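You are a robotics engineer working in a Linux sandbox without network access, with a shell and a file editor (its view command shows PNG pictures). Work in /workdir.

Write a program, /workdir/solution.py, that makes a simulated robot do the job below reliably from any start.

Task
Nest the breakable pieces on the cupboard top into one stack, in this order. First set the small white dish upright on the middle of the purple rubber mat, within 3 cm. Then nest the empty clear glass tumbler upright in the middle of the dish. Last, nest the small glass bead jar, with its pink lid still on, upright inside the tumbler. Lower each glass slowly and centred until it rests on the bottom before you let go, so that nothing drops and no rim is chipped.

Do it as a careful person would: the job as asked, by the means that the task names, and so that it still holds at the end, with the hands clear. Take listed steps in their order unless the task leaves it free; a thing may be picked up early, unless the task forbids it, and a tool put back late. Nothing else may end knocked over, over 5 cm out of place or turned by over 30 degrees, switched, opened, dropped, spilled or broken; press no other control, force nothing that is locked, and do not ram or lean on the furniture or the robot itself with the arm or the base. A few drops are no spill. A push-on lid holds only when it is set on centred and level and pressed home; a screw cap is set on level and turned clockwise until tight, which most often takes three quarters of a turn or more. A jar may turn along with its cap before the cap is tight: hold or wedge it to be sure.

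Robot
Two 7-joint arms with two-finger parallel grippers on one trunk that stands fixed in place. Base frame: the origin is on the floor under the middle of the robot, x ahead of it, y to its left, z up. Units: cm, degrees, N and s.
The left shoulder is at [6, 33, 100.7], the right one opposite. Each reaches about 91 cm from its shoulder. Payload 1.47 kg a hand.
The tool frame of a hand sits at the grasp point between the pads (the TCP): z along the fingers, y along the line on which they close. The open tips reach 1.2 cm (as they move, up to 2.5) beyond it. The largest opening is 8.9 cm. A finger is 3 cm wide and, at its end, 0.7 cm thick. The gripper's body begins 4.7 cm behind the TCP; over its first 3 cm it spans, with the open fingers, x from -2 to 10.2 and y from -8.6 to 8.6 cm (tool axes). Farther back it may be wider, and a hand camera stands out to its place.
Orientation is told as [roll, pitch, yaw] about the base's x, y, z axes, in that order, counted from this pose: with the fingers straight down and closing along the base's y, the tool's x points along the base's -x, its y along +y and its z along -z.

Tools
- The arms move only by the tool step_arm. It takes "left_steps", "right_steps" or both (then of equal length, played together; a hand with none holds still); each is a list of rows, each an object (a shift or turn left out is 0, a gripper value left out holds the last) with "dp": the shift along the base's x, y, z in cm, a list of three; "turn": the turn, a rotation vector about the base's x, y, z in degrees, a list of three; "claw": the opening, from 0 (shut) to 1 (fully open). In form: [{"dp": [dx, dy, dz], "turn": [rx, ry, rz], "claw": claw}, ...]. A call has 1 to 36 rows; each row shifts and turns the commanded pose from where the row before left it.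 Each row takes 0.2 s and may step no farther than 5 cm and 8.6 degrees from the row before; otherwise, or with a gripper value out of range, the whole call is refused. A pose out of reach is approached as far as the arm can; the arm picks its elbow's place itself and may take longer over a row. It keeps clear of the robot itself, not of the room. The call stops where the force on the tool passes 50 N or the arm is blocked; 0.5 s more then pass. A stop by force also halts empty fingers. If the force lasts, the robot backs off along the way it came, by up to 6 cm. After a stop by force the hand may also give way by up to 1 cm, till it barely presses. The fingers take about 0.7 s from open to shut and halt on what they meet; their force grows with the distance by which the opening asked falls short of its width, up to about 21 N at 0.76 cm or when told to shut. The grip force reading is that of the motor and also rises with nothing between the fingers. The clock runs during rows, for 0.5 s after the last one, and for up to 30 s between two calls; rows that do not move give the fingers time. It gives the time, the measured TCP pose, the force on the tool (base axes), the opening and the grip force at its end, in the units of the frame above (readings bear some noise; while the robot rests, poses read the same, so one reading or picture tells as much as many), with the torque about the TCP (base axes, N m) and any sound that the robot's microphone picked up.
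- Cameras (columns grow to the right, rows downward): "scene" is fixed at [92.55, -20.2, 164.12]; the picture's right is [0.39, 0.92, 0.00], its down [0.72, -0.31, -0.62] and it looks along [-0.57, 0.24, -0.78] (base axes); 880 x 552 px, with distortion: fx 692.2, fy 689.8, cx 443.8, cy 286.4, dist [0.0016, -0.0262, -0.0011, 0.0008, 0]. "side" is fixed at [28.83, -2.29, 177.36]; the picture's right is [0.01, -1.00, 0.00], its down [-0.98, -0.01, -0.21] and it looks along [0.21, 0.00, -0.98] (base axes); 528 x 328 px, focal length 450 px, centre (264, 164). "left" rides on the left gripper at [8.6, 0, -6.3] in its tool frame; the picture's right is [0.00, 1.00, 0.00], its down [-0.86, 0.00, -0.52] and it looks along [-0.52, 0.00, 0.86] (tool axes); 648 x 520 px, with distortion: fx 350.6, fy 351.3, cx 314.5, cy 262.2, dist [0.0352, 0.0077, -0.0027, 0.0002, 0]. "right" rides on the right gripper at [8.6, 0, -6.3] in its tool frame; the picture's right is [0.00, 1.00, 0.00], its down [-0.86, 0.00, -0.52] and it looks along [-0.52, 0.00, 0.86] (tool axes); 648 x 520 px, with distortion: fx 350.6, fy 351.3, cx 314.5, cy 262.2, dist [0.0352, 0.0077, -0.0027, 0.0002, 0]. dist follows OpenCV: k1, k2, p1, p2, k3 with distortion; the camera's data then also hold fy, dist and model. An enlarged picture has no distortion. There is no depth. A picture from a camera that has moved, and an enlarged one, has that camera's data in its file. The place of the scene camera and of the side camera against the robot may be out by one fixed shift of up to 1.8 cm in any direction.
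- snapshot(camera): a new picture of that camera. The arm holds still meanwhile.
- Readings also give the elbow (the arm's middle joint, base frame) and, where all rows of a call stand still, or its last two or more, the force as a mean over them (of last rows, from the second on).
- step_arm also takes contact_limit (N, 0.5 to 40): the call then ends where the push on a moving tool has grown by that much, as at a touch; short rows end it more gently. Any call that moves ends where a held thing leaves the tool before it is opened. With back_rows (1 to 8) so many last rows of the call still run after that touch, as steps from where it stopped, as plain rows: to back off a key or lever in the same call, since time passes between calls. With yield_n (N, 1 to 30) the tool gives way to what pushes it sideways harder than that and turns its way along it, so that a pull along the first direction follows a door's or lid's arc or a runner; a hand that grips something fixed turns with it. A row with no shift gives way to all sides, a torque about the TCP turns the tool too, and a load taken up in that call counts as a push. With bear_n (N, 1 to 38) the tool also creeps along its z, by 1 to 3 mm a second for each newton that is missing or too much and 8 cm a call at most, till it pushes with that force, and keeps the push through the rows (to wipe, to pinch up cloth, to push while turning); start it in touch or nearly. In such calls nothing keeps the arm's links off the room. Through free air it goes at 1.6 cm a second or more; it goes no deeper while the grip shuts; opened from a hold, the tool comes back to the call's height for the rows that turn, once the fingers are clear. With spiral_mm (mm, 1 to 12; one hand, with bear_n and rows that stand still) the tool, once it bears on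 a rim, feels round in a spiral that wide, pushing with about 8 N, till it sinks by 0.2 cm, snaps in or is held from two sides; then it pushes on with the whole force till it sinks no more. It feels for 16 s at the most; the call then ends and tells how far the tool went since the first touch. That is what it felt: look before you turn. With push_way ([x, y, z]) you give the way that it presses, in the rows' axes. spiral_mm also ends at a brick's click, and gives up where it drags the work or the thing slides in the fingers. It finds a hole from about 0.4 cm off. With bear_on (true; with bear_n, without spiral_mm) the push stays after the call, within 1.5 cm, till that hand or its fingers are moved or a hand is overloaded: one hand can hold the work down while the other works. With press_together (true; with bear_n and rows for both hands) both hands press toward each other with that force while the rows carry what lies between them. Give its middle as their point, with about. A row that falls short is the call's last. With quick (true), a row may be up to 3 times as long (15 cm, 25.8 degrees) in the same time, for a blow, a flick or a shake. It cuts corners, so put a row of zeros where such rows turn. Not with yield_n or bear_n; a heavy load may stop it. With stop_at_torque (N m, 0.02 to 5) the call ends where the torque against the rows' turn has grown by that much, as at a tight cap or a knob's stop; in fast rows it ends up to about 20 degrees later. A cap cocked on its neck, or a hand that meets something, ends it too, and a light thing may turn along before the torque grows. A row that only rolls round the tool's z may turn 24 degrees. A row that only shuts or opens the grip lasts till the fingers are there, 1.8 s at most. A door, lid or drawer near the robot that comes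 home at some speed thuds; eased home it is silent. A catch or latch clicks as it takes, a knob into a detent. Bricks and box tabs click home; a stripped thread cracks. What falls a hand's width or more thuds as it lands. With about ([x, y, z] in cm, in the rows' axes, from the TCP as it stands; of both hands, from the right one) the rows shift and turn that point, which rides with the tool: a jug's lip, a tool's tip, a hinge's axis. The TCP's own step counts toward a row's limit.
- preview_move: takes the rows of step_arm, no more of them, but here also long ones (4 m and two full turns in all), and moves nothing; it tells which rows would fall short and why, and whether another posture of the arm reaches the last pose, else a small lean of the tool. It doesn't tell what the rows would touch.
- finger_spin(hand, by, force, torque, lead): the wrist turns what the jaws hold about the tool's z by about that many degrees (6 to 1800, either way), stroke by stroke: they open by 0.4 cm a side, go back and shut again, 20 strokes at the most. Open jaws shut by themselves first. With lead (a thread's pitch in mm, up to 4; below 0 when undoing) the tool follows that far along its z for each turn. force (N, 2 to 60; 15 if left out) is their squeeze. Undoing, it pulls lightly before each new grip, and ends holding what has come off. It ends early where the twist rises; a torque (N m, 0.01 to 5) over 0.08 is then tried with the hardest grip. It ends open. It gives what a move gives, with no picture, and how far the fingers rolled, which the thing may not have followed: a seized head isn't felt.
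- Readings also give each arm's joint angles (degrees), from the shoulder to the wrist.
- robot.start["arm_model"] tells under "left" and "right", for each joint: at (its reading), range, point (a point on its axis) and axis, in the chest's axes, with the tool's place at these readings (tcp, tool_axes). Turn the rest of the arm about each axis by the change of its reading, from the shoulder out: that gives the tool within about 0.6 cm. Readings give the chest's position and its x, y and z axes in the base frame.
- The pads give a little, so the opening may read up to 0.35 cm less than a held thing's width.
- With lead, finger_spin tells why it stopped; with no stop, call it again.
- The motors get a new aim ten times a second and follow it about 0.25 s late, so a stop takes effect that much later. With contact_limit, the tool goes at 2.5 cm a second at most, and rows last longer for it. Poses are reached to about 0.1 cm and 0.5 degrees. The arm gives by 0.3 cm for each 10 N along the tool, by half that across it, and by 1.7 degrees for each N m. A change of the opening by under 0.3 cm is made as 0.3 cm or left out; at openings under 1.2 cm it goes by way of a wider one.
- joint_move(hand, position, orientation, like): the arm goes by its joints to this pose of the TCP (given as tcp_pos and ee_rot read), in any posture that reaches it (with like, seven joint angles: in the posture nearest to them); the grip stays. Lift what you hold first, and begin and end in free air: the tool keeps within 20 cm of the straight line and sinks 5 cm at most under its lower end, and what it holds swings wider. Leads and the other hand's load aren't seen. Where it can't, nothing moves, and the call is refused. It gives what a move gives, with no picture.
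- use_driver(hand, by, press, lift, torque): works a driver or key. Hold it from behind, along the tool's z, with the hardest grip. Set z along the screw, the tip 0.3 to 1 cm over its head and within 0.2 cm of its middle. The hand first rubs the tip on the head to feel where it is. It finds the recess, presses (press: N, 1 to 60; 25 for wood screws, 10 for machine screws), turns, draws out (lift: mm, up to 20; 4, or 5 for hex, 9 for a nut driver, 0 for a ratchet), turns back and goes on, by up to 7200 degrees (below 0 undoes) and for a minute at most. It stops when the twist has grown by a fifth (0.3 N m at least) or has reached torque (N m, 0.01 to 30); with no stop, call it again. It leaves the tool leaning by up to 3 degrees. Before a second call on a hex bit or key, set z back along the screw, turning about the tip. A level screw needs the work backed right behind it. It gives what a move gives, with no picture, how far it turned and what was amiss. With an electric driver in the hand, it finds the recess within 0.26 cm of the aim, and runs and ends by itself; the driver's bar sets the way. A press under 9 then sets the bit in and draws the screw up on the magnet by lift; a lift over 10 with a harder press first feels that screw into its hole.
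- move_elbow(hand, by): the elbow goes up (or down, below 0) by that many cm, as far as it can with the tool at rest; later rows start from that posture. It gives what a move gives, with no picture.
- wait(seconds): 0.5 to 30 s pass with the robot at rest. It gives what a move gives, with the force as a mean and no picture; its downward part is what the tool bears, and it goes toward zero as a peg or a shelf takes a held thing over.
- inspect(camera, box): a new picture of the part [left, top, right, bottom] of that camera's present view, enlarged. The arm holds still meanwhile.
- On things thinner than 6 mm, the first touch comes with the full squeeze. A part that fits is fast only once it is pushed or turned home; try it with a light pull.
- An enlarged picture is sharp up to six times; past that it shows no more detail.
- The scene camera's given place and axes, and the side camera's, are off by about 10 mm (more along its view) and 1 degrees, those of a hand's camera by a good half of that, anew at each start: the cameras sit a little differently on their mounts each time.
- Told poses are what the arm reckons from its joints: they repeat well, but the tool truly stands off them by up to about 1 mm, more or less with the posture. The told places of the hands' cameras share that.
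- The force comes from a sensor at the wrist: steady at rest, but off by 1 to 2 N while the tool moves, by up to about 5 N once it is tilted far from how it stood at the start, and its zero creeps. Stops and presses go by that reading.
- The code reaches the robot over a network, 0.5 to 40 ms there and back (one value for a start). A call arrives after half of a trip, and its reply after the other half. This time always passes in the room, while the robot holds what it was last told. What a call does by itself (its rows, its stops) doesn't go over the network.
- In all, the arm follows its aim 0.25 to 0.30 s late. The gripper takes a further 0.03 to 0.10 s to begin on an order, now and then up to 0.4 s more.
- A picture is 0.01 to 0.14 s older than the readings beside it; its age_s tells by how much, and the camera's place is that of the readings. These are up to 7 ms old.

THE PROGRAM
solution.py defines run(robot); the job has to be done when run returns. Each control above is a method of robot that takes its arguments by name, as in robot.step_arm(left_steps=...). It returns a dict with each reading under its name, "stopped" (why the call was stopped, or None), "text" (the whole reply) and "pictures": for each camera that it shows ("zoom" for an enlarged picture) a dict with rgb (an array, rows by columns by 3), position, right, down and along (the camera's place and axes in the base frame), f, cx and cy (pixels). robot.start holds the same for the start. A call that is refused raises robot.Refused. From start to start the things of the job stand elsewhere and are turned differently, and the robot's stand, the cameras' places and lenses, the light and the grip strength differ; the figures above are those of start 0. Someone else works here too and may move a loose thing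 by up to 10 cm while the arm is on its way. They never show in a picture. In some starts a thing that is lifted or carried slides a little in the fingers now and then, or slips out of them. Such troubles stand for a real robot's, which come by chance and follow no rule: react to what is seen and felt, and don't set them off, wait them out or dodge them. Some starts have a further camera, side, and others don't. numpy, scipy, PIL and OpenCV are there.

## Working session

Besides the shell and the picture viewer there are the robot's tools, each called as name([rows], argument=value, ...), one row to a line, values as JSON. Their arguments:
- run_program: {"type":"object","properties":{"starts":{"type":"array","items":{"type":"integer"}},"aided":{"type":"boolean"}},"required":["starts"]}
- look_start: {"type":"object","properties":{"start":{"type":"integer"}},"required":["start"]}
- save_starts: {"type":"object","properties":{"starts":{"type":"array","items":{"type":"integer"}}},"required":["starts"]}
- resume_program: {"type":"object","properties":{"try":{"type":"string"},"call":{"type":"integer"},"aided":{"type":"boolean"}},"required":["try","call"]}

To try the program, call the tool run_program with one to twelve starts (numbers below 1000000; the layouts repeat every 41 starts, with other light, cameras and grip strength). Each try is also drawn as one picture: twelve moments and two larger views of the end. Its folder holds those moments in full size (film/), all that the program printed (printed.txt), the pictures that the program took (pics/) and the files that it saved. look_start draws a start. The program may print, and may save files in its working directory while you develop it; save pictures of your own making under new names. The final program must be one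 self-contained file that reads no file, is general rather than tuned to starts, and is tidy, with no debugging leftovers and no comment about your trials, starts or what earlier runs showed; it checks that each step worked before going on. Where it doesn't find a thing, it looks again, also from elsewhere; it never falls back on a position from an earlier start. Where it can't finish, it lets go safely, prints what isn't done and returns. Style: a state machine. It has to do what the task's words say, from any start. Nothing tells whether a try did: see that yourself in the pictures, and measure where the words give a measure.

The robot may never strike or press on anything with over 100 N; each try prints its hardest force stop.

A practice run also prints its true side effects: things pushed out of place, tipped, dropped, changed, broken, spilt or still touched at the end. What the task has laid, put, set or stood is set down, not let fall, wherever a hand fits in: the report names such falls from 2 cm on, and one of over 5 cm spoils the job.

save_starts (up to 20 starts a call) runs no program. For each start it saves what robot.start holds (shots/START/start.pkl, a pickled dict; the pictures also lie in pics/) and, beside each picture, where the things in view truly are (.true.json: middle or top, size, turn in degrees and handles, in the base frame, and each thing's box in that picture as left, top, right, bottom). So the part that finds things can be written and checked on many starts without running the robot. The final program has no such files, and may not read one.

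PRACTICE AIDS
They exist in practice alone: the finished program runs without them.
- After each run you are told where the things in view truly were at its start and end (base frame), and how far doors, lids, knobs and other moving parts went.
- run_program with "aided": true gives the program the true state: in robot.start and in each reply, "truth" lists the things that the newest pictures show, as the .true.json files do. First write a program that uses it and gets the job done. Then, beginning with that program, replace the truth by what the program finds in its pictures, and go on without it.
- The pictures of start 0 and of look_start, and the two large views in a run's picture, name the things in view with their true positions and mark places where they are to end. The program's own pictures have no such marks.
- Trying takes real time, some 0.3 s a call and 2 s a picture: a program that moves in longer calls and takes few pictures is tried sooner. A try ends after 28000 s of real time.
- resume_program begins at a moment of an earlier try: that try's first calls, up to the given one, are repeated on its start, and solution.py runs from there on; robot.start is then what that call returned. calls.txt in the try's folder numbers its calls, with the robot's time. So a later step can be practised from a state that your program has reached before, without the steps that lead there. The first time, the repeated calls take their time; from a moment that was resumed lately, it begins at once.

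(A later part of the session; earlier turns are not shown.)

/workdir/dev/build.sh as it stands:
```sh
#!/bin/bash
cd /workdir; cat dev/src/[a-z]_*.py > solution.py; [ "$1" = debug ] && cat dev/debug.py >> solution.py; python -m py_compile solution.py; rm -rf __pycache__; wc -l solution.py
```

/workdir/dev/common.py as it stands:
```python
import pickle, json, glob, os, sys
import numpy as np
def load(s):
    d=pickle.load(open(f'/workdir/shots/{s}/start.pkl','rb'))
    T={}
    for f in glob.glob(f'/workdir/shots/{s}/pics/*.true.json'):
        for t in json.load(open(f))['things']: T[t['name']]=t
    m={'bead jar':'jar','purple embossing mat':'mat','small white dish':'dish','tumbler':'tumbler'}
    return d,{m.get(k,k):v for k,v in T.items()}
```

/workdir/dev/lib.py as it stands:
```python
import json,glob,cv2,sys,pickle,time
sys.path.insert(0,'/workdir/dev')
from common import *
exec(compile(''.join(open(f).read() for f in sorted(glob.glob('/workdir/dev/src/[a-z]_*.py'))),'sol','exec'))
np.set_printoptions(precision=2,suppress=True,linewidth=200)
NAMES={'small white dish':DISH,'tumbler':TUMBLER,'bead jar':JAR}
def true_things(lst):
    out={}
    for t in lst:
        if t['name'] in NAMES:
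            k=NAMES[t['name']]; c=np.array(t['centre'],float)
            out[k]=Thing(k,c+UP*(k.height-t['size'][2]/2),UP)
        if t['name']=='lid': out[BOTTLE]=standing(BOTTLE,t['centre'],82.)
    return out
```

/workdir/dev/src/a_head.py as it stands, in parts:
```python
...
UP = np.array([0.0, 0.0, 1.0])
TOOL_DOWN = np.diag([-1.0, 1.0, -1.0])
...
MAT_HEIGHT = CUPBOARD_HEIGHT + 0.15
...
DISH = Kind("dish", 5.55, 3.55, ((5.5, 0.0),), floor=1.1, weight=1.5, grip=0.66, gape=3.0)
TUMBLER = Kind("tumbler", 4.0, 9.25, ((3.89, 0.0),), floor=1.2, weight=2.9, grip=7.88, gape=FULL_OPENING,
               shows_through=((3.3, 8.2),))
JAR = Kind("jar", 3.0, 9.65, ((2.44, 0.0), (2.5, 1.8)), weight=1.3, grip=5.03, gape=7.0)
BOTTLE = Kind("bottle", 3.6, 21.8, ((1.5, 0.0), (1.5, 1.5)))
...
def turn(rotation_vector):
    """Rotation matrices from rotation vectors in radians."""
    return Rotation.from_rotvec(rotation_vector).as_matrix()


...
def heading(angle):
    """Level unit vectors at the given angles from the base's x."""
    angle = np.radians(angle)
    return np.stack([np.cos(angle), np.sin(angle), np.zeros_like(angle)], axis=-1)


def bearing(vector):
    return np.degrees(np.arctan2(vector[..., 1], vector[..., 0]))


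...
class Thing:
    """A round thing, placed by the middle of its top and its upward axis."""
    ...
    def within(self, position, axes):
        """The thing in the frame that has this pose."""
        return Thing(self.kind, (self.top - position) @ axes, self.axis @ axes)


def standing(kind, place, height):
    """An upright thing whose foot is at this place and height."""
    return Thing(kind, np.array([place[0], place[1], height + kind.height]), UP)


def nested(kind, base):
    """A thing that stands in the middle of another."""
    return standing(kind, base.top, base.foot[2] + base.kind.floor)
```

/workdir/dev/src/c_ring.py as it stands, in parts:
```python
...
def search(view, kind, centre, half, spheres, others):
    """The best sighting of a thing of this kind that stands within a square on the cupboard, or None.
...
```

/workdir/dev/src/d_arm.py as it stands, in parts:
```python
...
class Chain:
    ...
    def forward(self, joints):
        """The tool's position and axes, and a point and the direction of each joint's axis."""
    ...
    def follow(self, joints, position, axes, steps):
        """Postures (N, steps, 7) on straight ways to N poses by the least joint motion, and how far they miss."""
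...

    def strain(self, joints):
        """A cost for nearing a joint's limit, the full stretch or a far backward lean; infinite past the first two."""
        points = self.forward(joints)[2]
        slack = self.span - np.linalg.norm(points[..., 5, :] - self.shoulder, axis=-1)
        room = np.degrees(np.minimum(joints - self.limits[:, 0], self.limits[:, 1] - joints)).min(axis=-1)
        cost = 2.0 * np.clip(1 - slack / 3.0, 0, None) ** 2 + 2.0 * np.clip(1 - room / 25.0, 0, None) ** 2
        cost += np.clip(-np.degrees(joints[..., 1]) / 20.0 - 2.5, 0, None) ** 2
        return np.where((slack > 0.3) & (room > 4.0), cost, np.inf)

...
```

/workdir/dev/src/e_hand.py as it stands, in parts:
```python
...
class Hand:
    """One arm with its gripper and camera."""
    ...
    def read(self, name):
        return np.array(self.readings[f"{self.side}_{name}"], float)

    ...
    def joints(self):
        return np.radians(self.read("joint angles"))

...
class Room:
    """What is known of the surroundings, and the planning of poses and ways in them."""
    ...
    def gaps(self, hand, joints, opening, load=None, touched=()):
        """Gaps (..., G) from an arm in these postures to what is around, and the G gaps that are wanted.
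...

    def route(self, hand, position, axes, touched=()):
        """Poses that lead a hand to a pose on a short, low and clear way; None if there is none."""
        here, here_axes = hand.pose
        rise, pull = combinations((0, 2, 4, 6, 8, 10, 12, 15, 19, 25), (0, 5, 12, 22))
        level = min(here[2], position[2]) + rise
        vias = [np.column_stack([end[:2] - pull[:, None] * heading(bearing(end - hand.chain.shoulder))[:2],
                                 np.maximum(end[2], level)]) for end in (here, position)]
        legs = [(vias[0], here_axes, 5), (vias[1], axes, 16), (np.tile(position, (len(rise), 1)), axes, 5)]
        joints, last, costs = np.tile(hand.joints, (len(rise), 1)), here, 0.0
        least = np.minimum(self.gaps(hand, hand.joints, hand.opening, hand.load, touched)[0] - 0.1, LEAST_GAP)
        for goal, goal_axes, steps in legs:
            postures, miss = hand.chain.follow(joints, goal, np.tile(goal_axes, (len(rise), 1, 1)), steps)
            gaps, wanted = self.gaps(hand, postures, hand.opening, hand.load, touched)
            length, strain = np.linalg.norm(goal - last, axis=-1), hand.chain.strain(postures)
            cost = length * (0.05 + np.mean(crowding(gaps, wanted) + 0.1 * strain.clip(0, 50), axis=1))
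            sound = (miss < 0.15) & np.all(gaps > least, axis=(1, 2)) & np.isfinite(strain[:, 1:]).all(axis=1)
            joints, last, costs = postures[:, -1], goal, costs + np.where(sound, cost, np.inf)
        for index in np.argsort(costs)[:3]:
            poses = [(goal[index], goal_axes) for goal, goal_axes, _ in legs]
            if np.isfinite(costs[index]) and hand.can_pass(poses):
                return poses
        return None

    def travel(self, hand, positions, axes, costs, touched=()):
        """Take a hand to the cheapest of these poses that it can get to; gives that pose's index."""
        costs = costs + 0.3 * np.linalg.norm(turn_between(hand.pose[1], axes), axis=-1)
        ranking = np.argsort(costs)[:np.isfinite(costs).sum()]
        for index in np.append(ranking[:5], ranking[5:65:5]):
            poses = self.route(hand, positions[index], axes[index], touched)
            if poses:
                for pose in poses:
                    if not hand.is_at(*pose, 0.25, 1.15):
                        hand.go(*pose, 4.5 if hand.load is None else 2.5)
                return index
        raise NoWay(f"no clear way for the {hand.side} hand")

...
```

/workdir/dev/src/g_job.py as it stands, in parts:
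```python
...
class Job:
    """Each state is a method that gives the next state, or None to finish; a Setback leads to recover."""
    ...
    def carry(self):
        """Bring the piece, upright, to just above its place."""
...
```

View /workdir/runs/033_start654321/film.png

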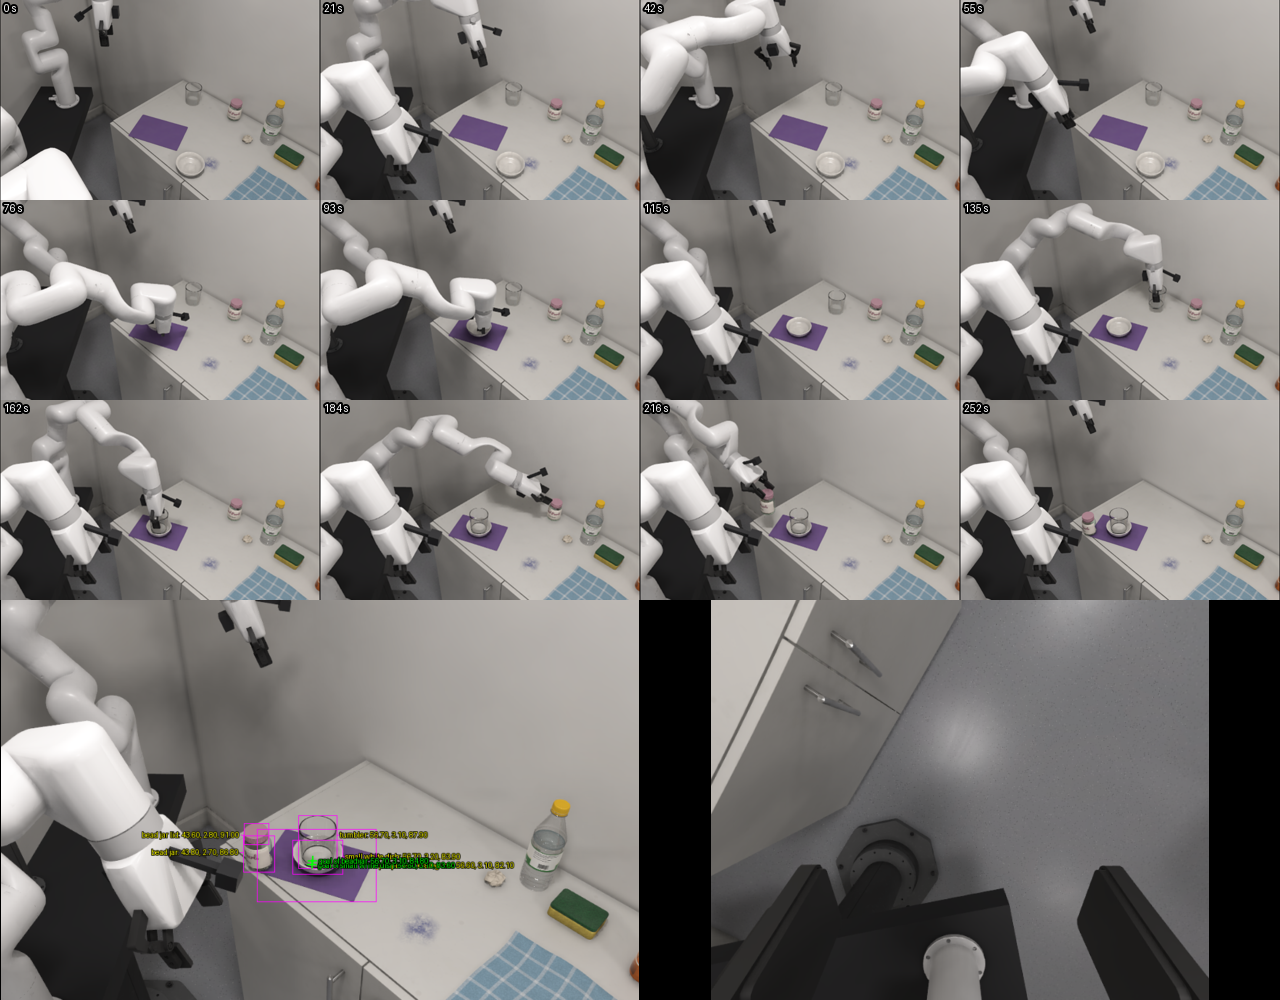

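```bash
cd /workdir; cp solution.py /workdir/dev/final_v1.py; tail -40 runs/033_start654321/calls.txt | tr '\n' ';'; dev/build.sh debug
```

```text
108 169.4 s preview_move;109 171.8 s step_arm;110 173.2 s joint_move;111 175.0 s joint_move;112 176.5 s step_arm;113 176.6 s preview_move;114 180.6 s step_arm;115 180.6 s snapshot;116 183.8 s step_arm;117 183.8 s snapshot;118 187.3 s step_arm;119 188.4 s wait;120 191.2 s step_arm;121 191.2 s snapshot;122 193.5 s step_arm;123 194.7 s wait;124 194.7 s snapshot;125 194.9 s preview_move;126 197.3 s step_arm;127 202.6 s step_arm;128 204.5 s step_arm;129 204.5 s snapshot;130 204.8 s preview_move;131 206.9 s step_arm;132 207.8 s step_arm;133 211.3 s step_arm;134 212.6 s step_arm;135 212.6 s snapshot;136 214.4 s step_arm;137 216.1 s step_arm;138 217.7 s step_arm;139 219.3 s step_arm;140 227.6 s step_arm;141 235.3 s step_arm;142 239.1 s step_arm;143 241.2 s step_arm;144 244.8 s step_arm;145 244.9 s preview_move;146 247.4 s step_arm;147 252.0 s joint_move;1621 solution.py
```

run_program(starts=[654321], aided=true)

```text
start 654321: the program ran to its end; ended at 237 s after 147 calls; force stops 0; side effects: none; picture: runs/034_start654321/film.png
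truly, at the start (base frame, cm): small white dish middle [69.1, -16.7, 83.8], turned -25.0 degrees; purple embossing mat middle [56.6, 3.1, 82.1], turned -111.0 degrees; tumbler middle [73.0, 24.6, 86.6], turned 33.0 degrees; bead jar middle [91.4, 13.2, 86.6], turned -33.0 degrees
truly, at the end (base frame, cm): small white dish middle [56.7, 3.2, 83.9], turned -25.0 degrees; purple embossing mat middle [56.6, 3.1, 82.1], turned -111.0 degrees; tumbler middle [56.7, 3.2, 87.9], turned 33.0 degrees; bead jar middle [56.7, 3.2, 89.2], turned -63.0 degrees
truly, parts that move: left paper cupboard door turns from 0 (shut) to 108 (open) degrees: 0 at the start, 0 to 0 on the way, 0 at the end
Done: dish, tumbler and jar are nested on the mat.
```

```bash
cd /workdir; sed -n '/reach jar/,$p' runs/034_start654321/log.txt | cut -c1-200; cat > solution.py <<'EOF'
import pickle
def run(robot):
    s = robot.start
    print({k: v for k, v in s.items() if k.startswith(('left', 'right'))}, list(s))
    pickle.dump({k: v for k, v in s.items()}, open('state.pkl', 'wb'))
EOF
```

```text
 156.4 #98 reach jar left [ 57.31   7.31 115.59] az -30 lean 15 [22.  9.  5. 80.  0. 77. 26.]
 167.9 #105 approach jar left [81.7  13.14 97.82] az 0 lean 60 [ 24.  39. -16.  83. -73.   5.  87.]
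 167.9    #106 seen jar [ 0.08 -0.03  0.05] d20 |
 171.1    #108 seen jar [0.08 0.   0.05] d16 |
 174.7 #109 grip jar left [90.5  13.26 92.8 ] az 0 lean 60 [ 13.  63.  -2.  52. -58.  12.  64.]
 177.9    #112 load None top [ 0.08 -0.04 -0.05] tilt 0.0 true tilt,foot (0, 82.0) foot 82.00 w 5.04
 177.9    #113 TRUE in hand [-4.92  0.07  3.84] change [-0.  0.  0.] down [-0.87  0.    0.5 ] tilt 0 w 5.04 F [-2.3, -0.1, 0.5] [0.01, 0.06, 0.02]
 181.4       match 1 0.94 [0. 0. 0.] 36
 181.4       match 27 0.95 [-0.09  0.    0.05] 36
 181.4    #115 load False top [0.11 0.05 0.02] tilt 0.0 true tilt,foot (0, 85.5) foot 85.47 w 5.04
 181.4 #115 carry jar left [90.53 13.24 96.27] az 0 lean 60 [ 12.  60.   2.  52. -55.  14.  59.]
 191.1 #119 centre jar left [ 55.85   3.68 105.32] az -30 lean 60 [  44.    0.  -18.  113. -157.   -7.  155.]
 191.1       match 1 0.87 [0. 0. 0.] 36
 191.1       match 27 0.90 [0.05 0.   0.09] 36
 191.1    #120 load False top [ 0.01 -0.   -0.13] tilt 0.2 true tilt,foot (0, 94.6) foot 94.52 w 5.04
 191.1    #120 seen dish [ 0.06 -0.08  0.05] d30 |
 191.1 #120 seek_base jar left [ 55.85   3.68 105.32] az -30 lean 60 [  44.    0.  -18.  113. -157.   -7.  155.]
 196.8    #125 seen dish [-0.06 -0.13  0.05] d34 | tumbler [-0.04 -0.03 -0.05] d28 |
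 196.8 #125 carry jar left [ 43.18   3.13 105.17] az -29 lean 60 [  23.  -23.    6.  143. -106.   -2.  107.]
 202.1 #129 centre jar left [ 55.86   3.68 105.28] az -30 lean 60 [-46.  -8.  65. 136. -44. -18.  44.]
 202.1       match 1 0.94 [0. 0. 0.] 36
 202.1       match 27 0.94 [-0.09  0.    0.05] 36
 202.1    #130 load False top [ 0.02 -0.01 -0.07] tilt 0.2 true tilt,foot (0, 94.5) foot 94.48 w 5.04
 202.1    #130 seen dish [ 0.13 -0.11  0.05] d30 |
 203.4 #131 lower jar left [ 55.76   3.65 105.23] az -30 lean 60 [-45.  -9.  65. 136. -44. -19.  44.]
 203.4       F [-2.9  0.3 -0.2] z 105.24 left 9.99 w 5.04 (array([ 56.6,   3.2, 104.2]), 0, 94.5)
 216.0    #135 step_arm STOP stopped in row 14 (left hand): the force on the tool changed by as much as was asked; the commanded pose now lies on the row's line, as far along as the tool got []
 220.6       F [-2.5  0.2  1.6] z 95.17 left -0.08 w 5.04 (array([56.6,  3.2, 94.2]), 0, 84.5)
 221.7 #137 release jar left [55.77  3.63 95.17] az -30 lean 60 [-93. -25. 112. 141. -29. -39.  40.]
 227.4 #139 verify jar left [ 55.78   3.61 101.01] az -30 lean 60 [-75. -12.  97. 140. -30. -26.  33.]
 232.7    #144 seen dish [ 0.12 -0.12  0.05] d39 | tumbler [ 0.07 -0.04 -0.05] d33 | jar [ 0.12 -0.1  -0.1 ] d31 |
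 232.7 #144 choose jar left [ 46.46   9.01 112.84] az -31 lean 45 [ 60. -35. -26. 138. -31.  31.  23.]
 232.7 #144 finish jar left [ 46.46   9.01 112.84] az -31 lean 45 [ 60. -35. -26. 138. -31.  31.  23.]
 237.0 end; real 408 s wall (np.float64(45.0), np.float64(80.21150732883874)) [array([ 0.01,  0.01, -0.  , -0.31,  0.45, -0.24]), array([ 0.  , -0.  , -0.01, -0.24,  0.35,  1.1 ])]
```

resume_program(try="033_start654321", call=135)

```text
start 654321: the program ran to its end; ended at 213 s after 0 calls; force stops 0; side effects: bead jar/cap is still touched; picture: runs/035_start654321/film.png
truly, at the start (base frame, cm): small white dish middle [69.1, -16.7, 83.8], turned -25.0 degrees; purple embossing mat middle [56.6, 3.1, 82.1], turned -111.0 degrees; tumbler middle [73.0, 24.6, 86.6], turned 33.0 degrees; bead jar middle [91.4, 13.2, 86.6], turned -33.0 degrees
truly, at the end (base frame, cm): small white dish middle [56.7, 3.2, 83.9], turned -25.0 degrees; purple embossing mat middle [56.6, 3.1, 82.1], turned -111.0 degrees; tumbler middle [56.7, 3.1, 87.9], turned 33.0 degrees; bead jar middle [44.0, 2.6, 99.1], turned -62.0 degrees; bead jar lid middle [44.0, 2.6, 103.3], turned -62.0 degrees
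truly, parts that move: left paper cupboard door turns from 0 (shut) to 108 (open) degrees: 0 at the start, 0 to 0 on the way, 0 at the end
{'left_tcp_pos': [43.19, 3.03, 105.26], 'left_ee_rot': [0.5, 59.7, 150.9], 'left_force': [-2.4, 0.6, -0.1], 'left_ft_torque': [0.04, -0.05, 0.11], 'left_width': 5.04, 'left_finger_force': 24.9, 'left_joint angles': [2.4, -22.6, 33.0, 130.7, -162.1, -9.4, 174.8], 'left_elbow': [-1.3, 30.43, 129.4], 'right_tcp_pos': [42.51, -40.77, 114.85], 'right_ee_rot': [0.0, 20.0, 167.9], 'right_force': [0.2, -0.4, 0.1], 'right_ft_torque': [0.06, 0.02, 0.02], 'right_width': 8.88, 'right_finger_force': 0.1, 'right_joint angles': [-11.6, -35.0, -0.3, 125.0, -0.2, 70.0, 0.2], 'right_elbow': [-6.29, -30.49, 127.7]} ['stopped', 'text', 'clock', 'left_tcp_pos', 'left_ee_rot', 'left_force', 'left_ft_torque', 'left_width', 'left_finger_force', 'left_joint angles', 'left_elbow', 'right_tcp_pos', 'right_ee_rot', 'right_force', 'right_ft_torque', 'right_width', 'right_finger_force', 'right_joint angles', 'right_elbow', 'chest position', 'chest axes', 'taken', 'pictures', 'arm_model']
```

```bash
cd /workdir; dev/build.sh; cd dev; cat > t_joints.py <<'EOF'
from lib import *
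import re
d,T=load(0); print(d['arm_model']['left']['range'],d['arm_model']['right']['range'])
R=[]
for f in sorted(glob.glob('../runs/0[123][4-9]*/log.txt')):
    for l in open(f):
        m=re.search(r'#(\d+) (\w+) (\w+) (left|right) \[(.*?)\] az (\S+) lean (\S+) \[(.*?)\]',l)
        if m: R.append((f[8:-8],m[2],m[3],m[4],m[6],m[7],np.array(m[8].split(),float)))
Q=np.array([r[-1] for r in R]); print(len({r[0] for r in R}),Q.min(0),Q.max(0))
seen=set()
for r in R:
    if np.abs(r[-1][[0,2,4,6]]).max()>135 and r[:3] not in seen: print(*r); seen.add(r[:3])
EOF
python t_joints.py
```

```text
1548 solution.py
[[-175.0, 175.0], [-116.0, 118.0], [-175.0, 175.0], [-3.0, 181.0], [-175.0, 175.0], [-95.0, 178.0], [-175.0, 175.0]] [[-175.0, 175.0], [-116.0, 118.0], [-175.0, 175.0], [-3.0, 181.0], [-175.0, 175.0], [-95.0, 178.0], [-175.0, 175.0]]
105 [-122.  -53. -131.   27. -157.  -71. -149.] [169.  72. 159. 162. 154. 139. 156.]
015_start9 choose tumbler left -24 30 [-122.   32.  159.  127.  -21.   55.   -9.]
017_start47 carry jar right -10 60 [ 150.   53. -105.  133.   -0.   29.   64.]
017_start47 choose jar right 37 30 [ 153.   18. -129.  111.   25.   53.    9.]
017_start47 finish jar right 37 30 [ 153.   18. -129.  111.   25.   53.    9.]
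017_start49 centre jar left 80 60 [ 14.  17.  52. 100. -46. 122. 146.]
017_start49 seek_base jar left 80 60 [ 14.  17.  52. 100. -46. 122. 146.]
017_start49 carry jar left 80 60 [ 40.  47.  44.  56. -64. 139. 140.]
017_start49 lower jar left 79 60 [ 14.  18.  52.  99. -46. 122. 145.]
017_start49 release jar left 79 60 [ 15.  26.  50. 107. -47. 113. 156.]
017_start49 verify jar left 79 60 [ 15.  20.  51. 103. -46. 118. 150.]
017_start75 centre jar left 90 51 [  6.   7.  42. 104. -37. 111. 139.]
017_start75 seek_base jar left 90 51 [  6.   7.  42. 104. -37. 111. 139.]
017_start75 carry jar left 90 50 [ 15.  16.  50.  92. -34. 124. 153.]
017_start75 lower jar left 90 50 [  4.   7.  45. 104. -38. 111. 139.]
017_start75 release jar left 90 51 [  5.  14.  43. 113. -39. 100. 149.]
017_start75 verify jar left 90 50 [  5.   9.  43. 108. -38. 106. 143.]
017_start78 choose jar right 33 30 [ -46.   25.  109.   91.  141.  -71. -149.]
017_start78 finish jar right 33 30 [ -46.   25.  109.   91.  141.  -71. -149.]
024_start1074 centre jar left 80 60 [ 18.  16.  47. 100. -45. 121. 144.]
024_start1074 seek_base jar left 80 60 [ 18.  16.  47. 100. -45. 121. 144.]
024_start1074 carry jar left 80 60 [ 41.  46.  41.  56. -63. 138. 139.]
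024_start1074 lower jar left 80 61 [ 17.  17.  48.  99. -45. 122. 145.]
024_start1074 release jar left 80 61 [ 17.  25.  47. 107. -46. 113. 156.]
024_start1074 verify jar left 80 61 [ 17.  20.  47. 103. -45. 118. 150.]
025_start1064 choose tumbler right 39 30 [ -47.  -18.   63.   94. -152.  -67.  156.]
025_start1064 reach jar right 39 30 [ -47.  -18.   63.   94. -152.  -67.  156.]
025_start1065 centre jar right 10 60 [ 159.   42. -113.  143.  -10.    7.   56.]
025_start1065 seek_base jar right 10 60 [ 159.   42. -113.  143.  -10.    7.   56.]
025_start1065 carry jar right -20 60 [ 169.   61. -108.  133.   -1.   55.   76.]
025_start1065 lower jar right -20 60 [144.  53. -99. 123.  -6.  43.  76.]
025_start1065 release jar right -20 60 [139.  55. -87. 128.  -7.  34.  87.]
025_start1065 verify jar right -20 60 [143.  52. -94. 126.  -8.  39.  82.]
025_start1065 choose jar right 42 15 [ 151.   10. -120.   95.   12.   75.   18.]
025_start1065 finish jar right 42 15 [ 151.   10. -120.   95.   12.   75.   18.]
026_start1034 carry tumbler right 20 50 [ 161.   31. -110.  147.  -15.    2.   54.]
027_start1031 carry jar right -20 66 [136.  42. -83.  99. -26.  63.  90.]
027_start1031 choose jar right 38 30 [ 155.   18. -130.  110.   24.   53.    9.]
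027_start1031 finish jar right 38 30 [ 155.   18. -130.  110.   24.   53.    9.]
027_start1033 centre jar left 80 59 [ 17.  18.  49.  97. -46. 122. 145.]
027_start1033 seek_base jar left 80 59 [ 17.  18.  49.  97. -46. 122. 145.]
027_start1033 release jar left 50 59 [ 16.   2.  48. 130. -52.  86. 137.]
028_start1050 release jar right 30 60 [  65.   18.  -34.  112.  154.    8. -145.]
028_start1050 verify jar right 30 60 [  60.   12.  -27.  109.  142.   -1. -135.]
028_start1050 choose jar right 30 45 [ 140.   42. -126.  127.   62.   44.  -42.]
028_start1050 finish jar right 30 45 [ 140.   42. -126.  127.   62.   44.  -42.]
029_start1031 carry jar right -10 60 [ 150.   52. -105.  133.   -3.   30.   67.]
029_start1031 choose jar right 37 30 [ 155.   18. -131.  111.   24.   52.   10.]
029_start1031 finish jar right 37 30 [ 155.   18. -131.  111.   24.   52.   10.]
029_start1033 centre jar left 81 54 [ 14.  13.  48. 101. -41. 116. 143.]
029_start1033 seek_base jar left 81 54 [ 14.  13.  48. 101. -41. 116. 143.]
029_start1033 carry jar left 50 54 [ 21.   8.  62. 107. -45. 110. 136.]
029_start1051 release jar left -30 53 [  47.   10.  -13.  115.  141.   -3. -137.]
029_start1059 centre jar left 90 60 [  7.  15.  47. 101. -44. 120. 144.]
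029_start1059 seek_base jar left 90 60 [  7.  15.  47. 101. -44. 120. 144.]
029_start1059 carry jar left 90 60 [ 30.  45.  40.  59. -61. 137. 140.]
029_start1059 lower jar left 90 60 [  7.  16.  48. 100. -45. 121. 145.]
029_start1059 release jar left 90 60 [  7.  24.  46. 108. -46. 112. 156.]
029_start1059 verify jar left 90 60 [  7.  18.  47. 104. -44. 117. 149.]
034_start654321 centre jar left -30 60 [  44.    0.  -18.  113. -157.   -7.  155.]
034_start654321 seek_base jar left -30 60 [  44.    0.  -18.  113. -157.   -7.  155.]
```

```bash
cd /workdir; cat > dev/rep.py <<'EOF'
def rep(p, pairs):
    p='/workdir/dev/src/'+p; s=open(p).read()
    for a,b in pairs:
        assert s.count(a)==1,(p,a,s.count(a))
        s=s.replace(a,b)
    open(p,'w').write(s)
EOF
cd dev; python - <<'EOF'
from rep import rep
rep('d_arm.py',[
('''    def strain(self, joints):''','''    def leeway(self, joints):
        """By how many degrees the joint that is nearest to a limit can still turn."""
        return np.degrees(np.minimum(joints - self.limits[:, 0], self.limits[:, 1] - joints)).min(axis=-1)

    def strain(self, joints):'''),
('''        points = self.forward(joints)[2]
        slack = self.span - np.linalg.norm(points[..., 5, :] - self.shoulder, axis=-1)
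        room = np.degrees(np.minimum(joints - self.limits[:, 0], self.limits[:, 1] - joints)).min(axis=-1)
        cost = 2.0 * np.clip(1 - slack / 3.0, 0, None) ** 2 + 2.0 * np.clip(1 - room / 25.0, 0, None) ** 2
''','''        points, leeway = self.forward(joints)[2], self.leeway(joints)
        slack = self.span - np.linalg.norm(points[..., 5, :] - self.shoulder, axis=-1)
        cost = 2.0 * np.clip(1 - slack / 3.0, 0, None) ** 2 + 2.0 * np.clip(1 - leeway / 25.0, 0, None) ** 2
'''),
('(room > 4.0)','(leeway > 4.0)'),
])
rep('e_hand.py',[
('''    def route(self, hand, position, axes, touched=()):
        """Poses that lead a hand to a pose on a short, low and clear way; None if there is none."""
''','''    def route(self, hand, position, axes, leeway):
        """Poses that lead a hand to a pose on a short, low and clear way that leaves the joints this leeway; or None."""
'''),
('hand.opening, hand.load, touched)[0] - 0.1','hand.opening, hand.load)[0] - 0.1'),
('self.gaps(hand, postures, hand.opening, hand.load, touched)','self.gaps(hand, postures, hand.opening, hand.load)'),
('''            sound = (miss < 0.15) & np.all(gaps > least, axis=(1, 2)) & np.isfinite(strain[:, 1:]).all(axis=1)
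''','''            sound = (miss < 0.15) & np.all(gaps > least, axis=(1, 2))
            sound &= hand.chain.leeway(postures[:, 1:]).min(axis=1) > leeway
'''),
('''    def travel(self, hand, positions, axes, costs, touched=()):
        """Take a hand to the cheapest of these poses that it can get to; gives that pose's index."""
''','''    def travel(self, hand, positions, axes, costs):
        """Take a hand to the cheapest of these poses that it can get to; gives that pose's index.

        Ways well within the joints' limits come first; last, the arm is left to get round a limit with its elbow.
        """
'''),
('''        for index in np.append(ranking[:5], ranking[5:65:5]):
            poses = self.route(hand, positions[index], axes[index], touched)
''','''        best, others = list(ranking[:5]), list(ranking[5:65:5])
        for leeway, index in [*product([30.0], best), *product([4.0, -np.inf], best + others)]:
            poses = self.route(hand, positions[index], axes[index], leeway)
'''),
])
EOF
grep -n "travel(" src/*.py
cat > t_stuck.py <<'EOF'
from t_plan import *
st=pickle.load(open('../runs/035_start654321/state.pkl','rb'))
robot=types.SimpleNamespace(start=st); rd=dict(st); hands=[Hand(robot,x,rd) for x in('left','right')]; room=Room(hands); h=hands[0]
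room.mat=np.array([56.6,3.1,-21.]); room.wall=(45.,80.2)
room.things[DISH]=standing(DISH,room.mat,MAT_HEIGHT); room.things[TUMBLER]=nested(TUMBLER,room.things[DISH]); room.things[BOTTLE]=standing(BOTTLE,heading(45.)*72+heading(-45.)*74,82.)
h.load=Thing(JAR,np.array([44.0,2.6,104.15]),UP).within(*h.pose); h.can_pass=lambda p:True; h.go=lambda *a,**k:print('go',a[0],bearing(a[1][:,2]))
r0=Room.route
def route(self,hand,p,a,l):
    t=time.time(); r=r0(self,hand,p,a,l); print(l,p,'az %.0f'%bearing(a[:,2]),r is not None,'%.2f s'%(time.time()-t)); return r
Room.route=route
job=Job.__new__(Job); job.room=room; job.hand=h; job.kind=JAR; job.aside=False
job.carry()
print('--- from the grasp')
def setq(q):
    p,R=h.chain.forward(np.radians(q))[:2]; rd['left_tcp_pos']=p; rd['left_joint angles']=np.array(q); rd['left_ee_rot']=Rotation.from_matrix(R@TOOL_DOWN).as_euler('xyz',degrees=True)
setq([12,60,2,52,-55,14,59.]); 
def go(p,a,*r,**k):
    Q,m=h.chain.follow(h.joints[None],p[None],a[None],16); setq(np.degrees(Q[0,-1])); print('go',p,np.degrees(Q[0,-1]).round(),h.chain.leeway(Q).min())
h.go=go; job.carry()
EOF
python t_stuck.py
```

```text
src/e_hand.py:298:    def travel(self, hand, positions, axes, costs):
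src/e_hand.py:335:            self.travel(hand, positions, axes, costs)
src/e_hand.py:344:                self.travel(hand, *self.viewpoints(hand, points, axes, distance, CLEAR_HEIGHT))
src/g_job.py:170:        index = room.travel(hand, thing.top + grasps.offsets - STANDOFF * grasps.entries, grasps.axes, grasps.costs)
src/g_job.py:223:        room.travel(hand, hovering, axes, costs)
src/g_job.py:262:            room.travel(hand, *room.viewpoints(hand, points, axes, distance, lowest))
30.0 [ 55.79   3.53 105.26] az -30 False 0.10 s
30.0 [ 56.73   4.01 105.26] az -100 False 0.09 s
30.0 [ 55.92   2.49 105.26] az 40 False 0.09 s
30.0 [ 56.17   2.29 105.26] az 60 False 0.09 s
30.0 [ 57.03   3.91 105.26] az -120 False 0.09 s
4.0 [ 55.79   3.53 105.26] az -30 False 0.09 s
4.0 [ 56.73   4.01 105.26] az -100 False 0.10 s
4.0 [ 55.92   2.49 105.26] az 40 False 0.09 s
4.0 [ 56.17   2.29 105.26] az 60 False 0.09 s
4.0 [ 57.03   3.91 105.26] az -120 False 0.09 s
4.0 [ 57.16   3.82 105.26] az -130 False 0.09 s
-inf [ 55.79   3.53 105.26] az -30 True 0.09 s
go [ 55.79   3.53 105.26] -29.67910382527871
go [ 55.79   3.53 105.26] -29.67910382527871
--- from the grasp
30.0 [ 55.8    3.55 105.26] az -31 True 0.09 s
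go [ 85.5   13.39 108.31] [  9.  39.   7.  69. -52.  18.  54.] 56.686776839294794
go [ 51.5    6.09 108.31] [ 31. -15. -11. 140. -62.  -9.  54.] 40.84679234511602
go [ 55.8    3.55 105.26] [-16.  -5.  39. 138. -30. -16.  28.] 41.411505250177996
```

```bash
cd /workdir; ls; ls dev dev/src; wc -l dev/src/*.py; md5sum solution.py dev/final_v1.py
```

```text
dev
pics
runs
shots
solution.py
start0
dev:
base.py
build.sh
collect.py
common.py
debug.py
e1.py
e2.py
e3.py
final_v1.py
grid.py
kin.py
lib.py
list.py
m.png
m1.png
m2.png
mont.py
probe.py
probe1.py
reach.py
rep.py
src
t_apart.py
t_arm.py
t_bundle.py
t_cal.py
t_close.py
t_corner.py
t_dish.py
t_dish2.py
t_expo.py
t_find.py
t_find2.py
t_fing.py
t_fing2.py
t_fold.py
t_hint.py
t_in2.py
t_in3.py
t_in4.py
t_inhand.py
t_joints.py
t_kin.py
t_mat.py
t_mat2.py
t_near.py
t_noise.py
t_plan.py
t_prof.py
t_ring2.py
t_search.py
t_show.py
t_slide.py
t_small.py
t_strip.py
t_strip2.py
t_strip3.py
t_stuck.py
t_sup.py
t_take.py
t_take2.py
t_wall.py
t_wall2.py
t_wall3.py
t_wall4.py
t_wall5.py
t_wall6.py
t_wall7.py
t_wall8.py
t_wall9.py
t_x.py
trouble.py
vis0.py

dev/src:
a_head.py
b_view.py
c_ring.py
d_arm.py
e_hand.py
f_grasp.py
g_job.py
  157 dev/src/a_head.py
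  270 dev/src/b_view.py
  187 dev/src/c_ring.py
  138 dev/src/d_arm.py
  373 dev/src/e_hand.py
   68 dev/src/f_grasp.py
  363 dev/src/g_job.py
 1556 total
acd9801b4d15de3592cf7088c3540711  solution.py
acd9801b4d15de3592cf7088c3540711  dev/final_v1.py
```

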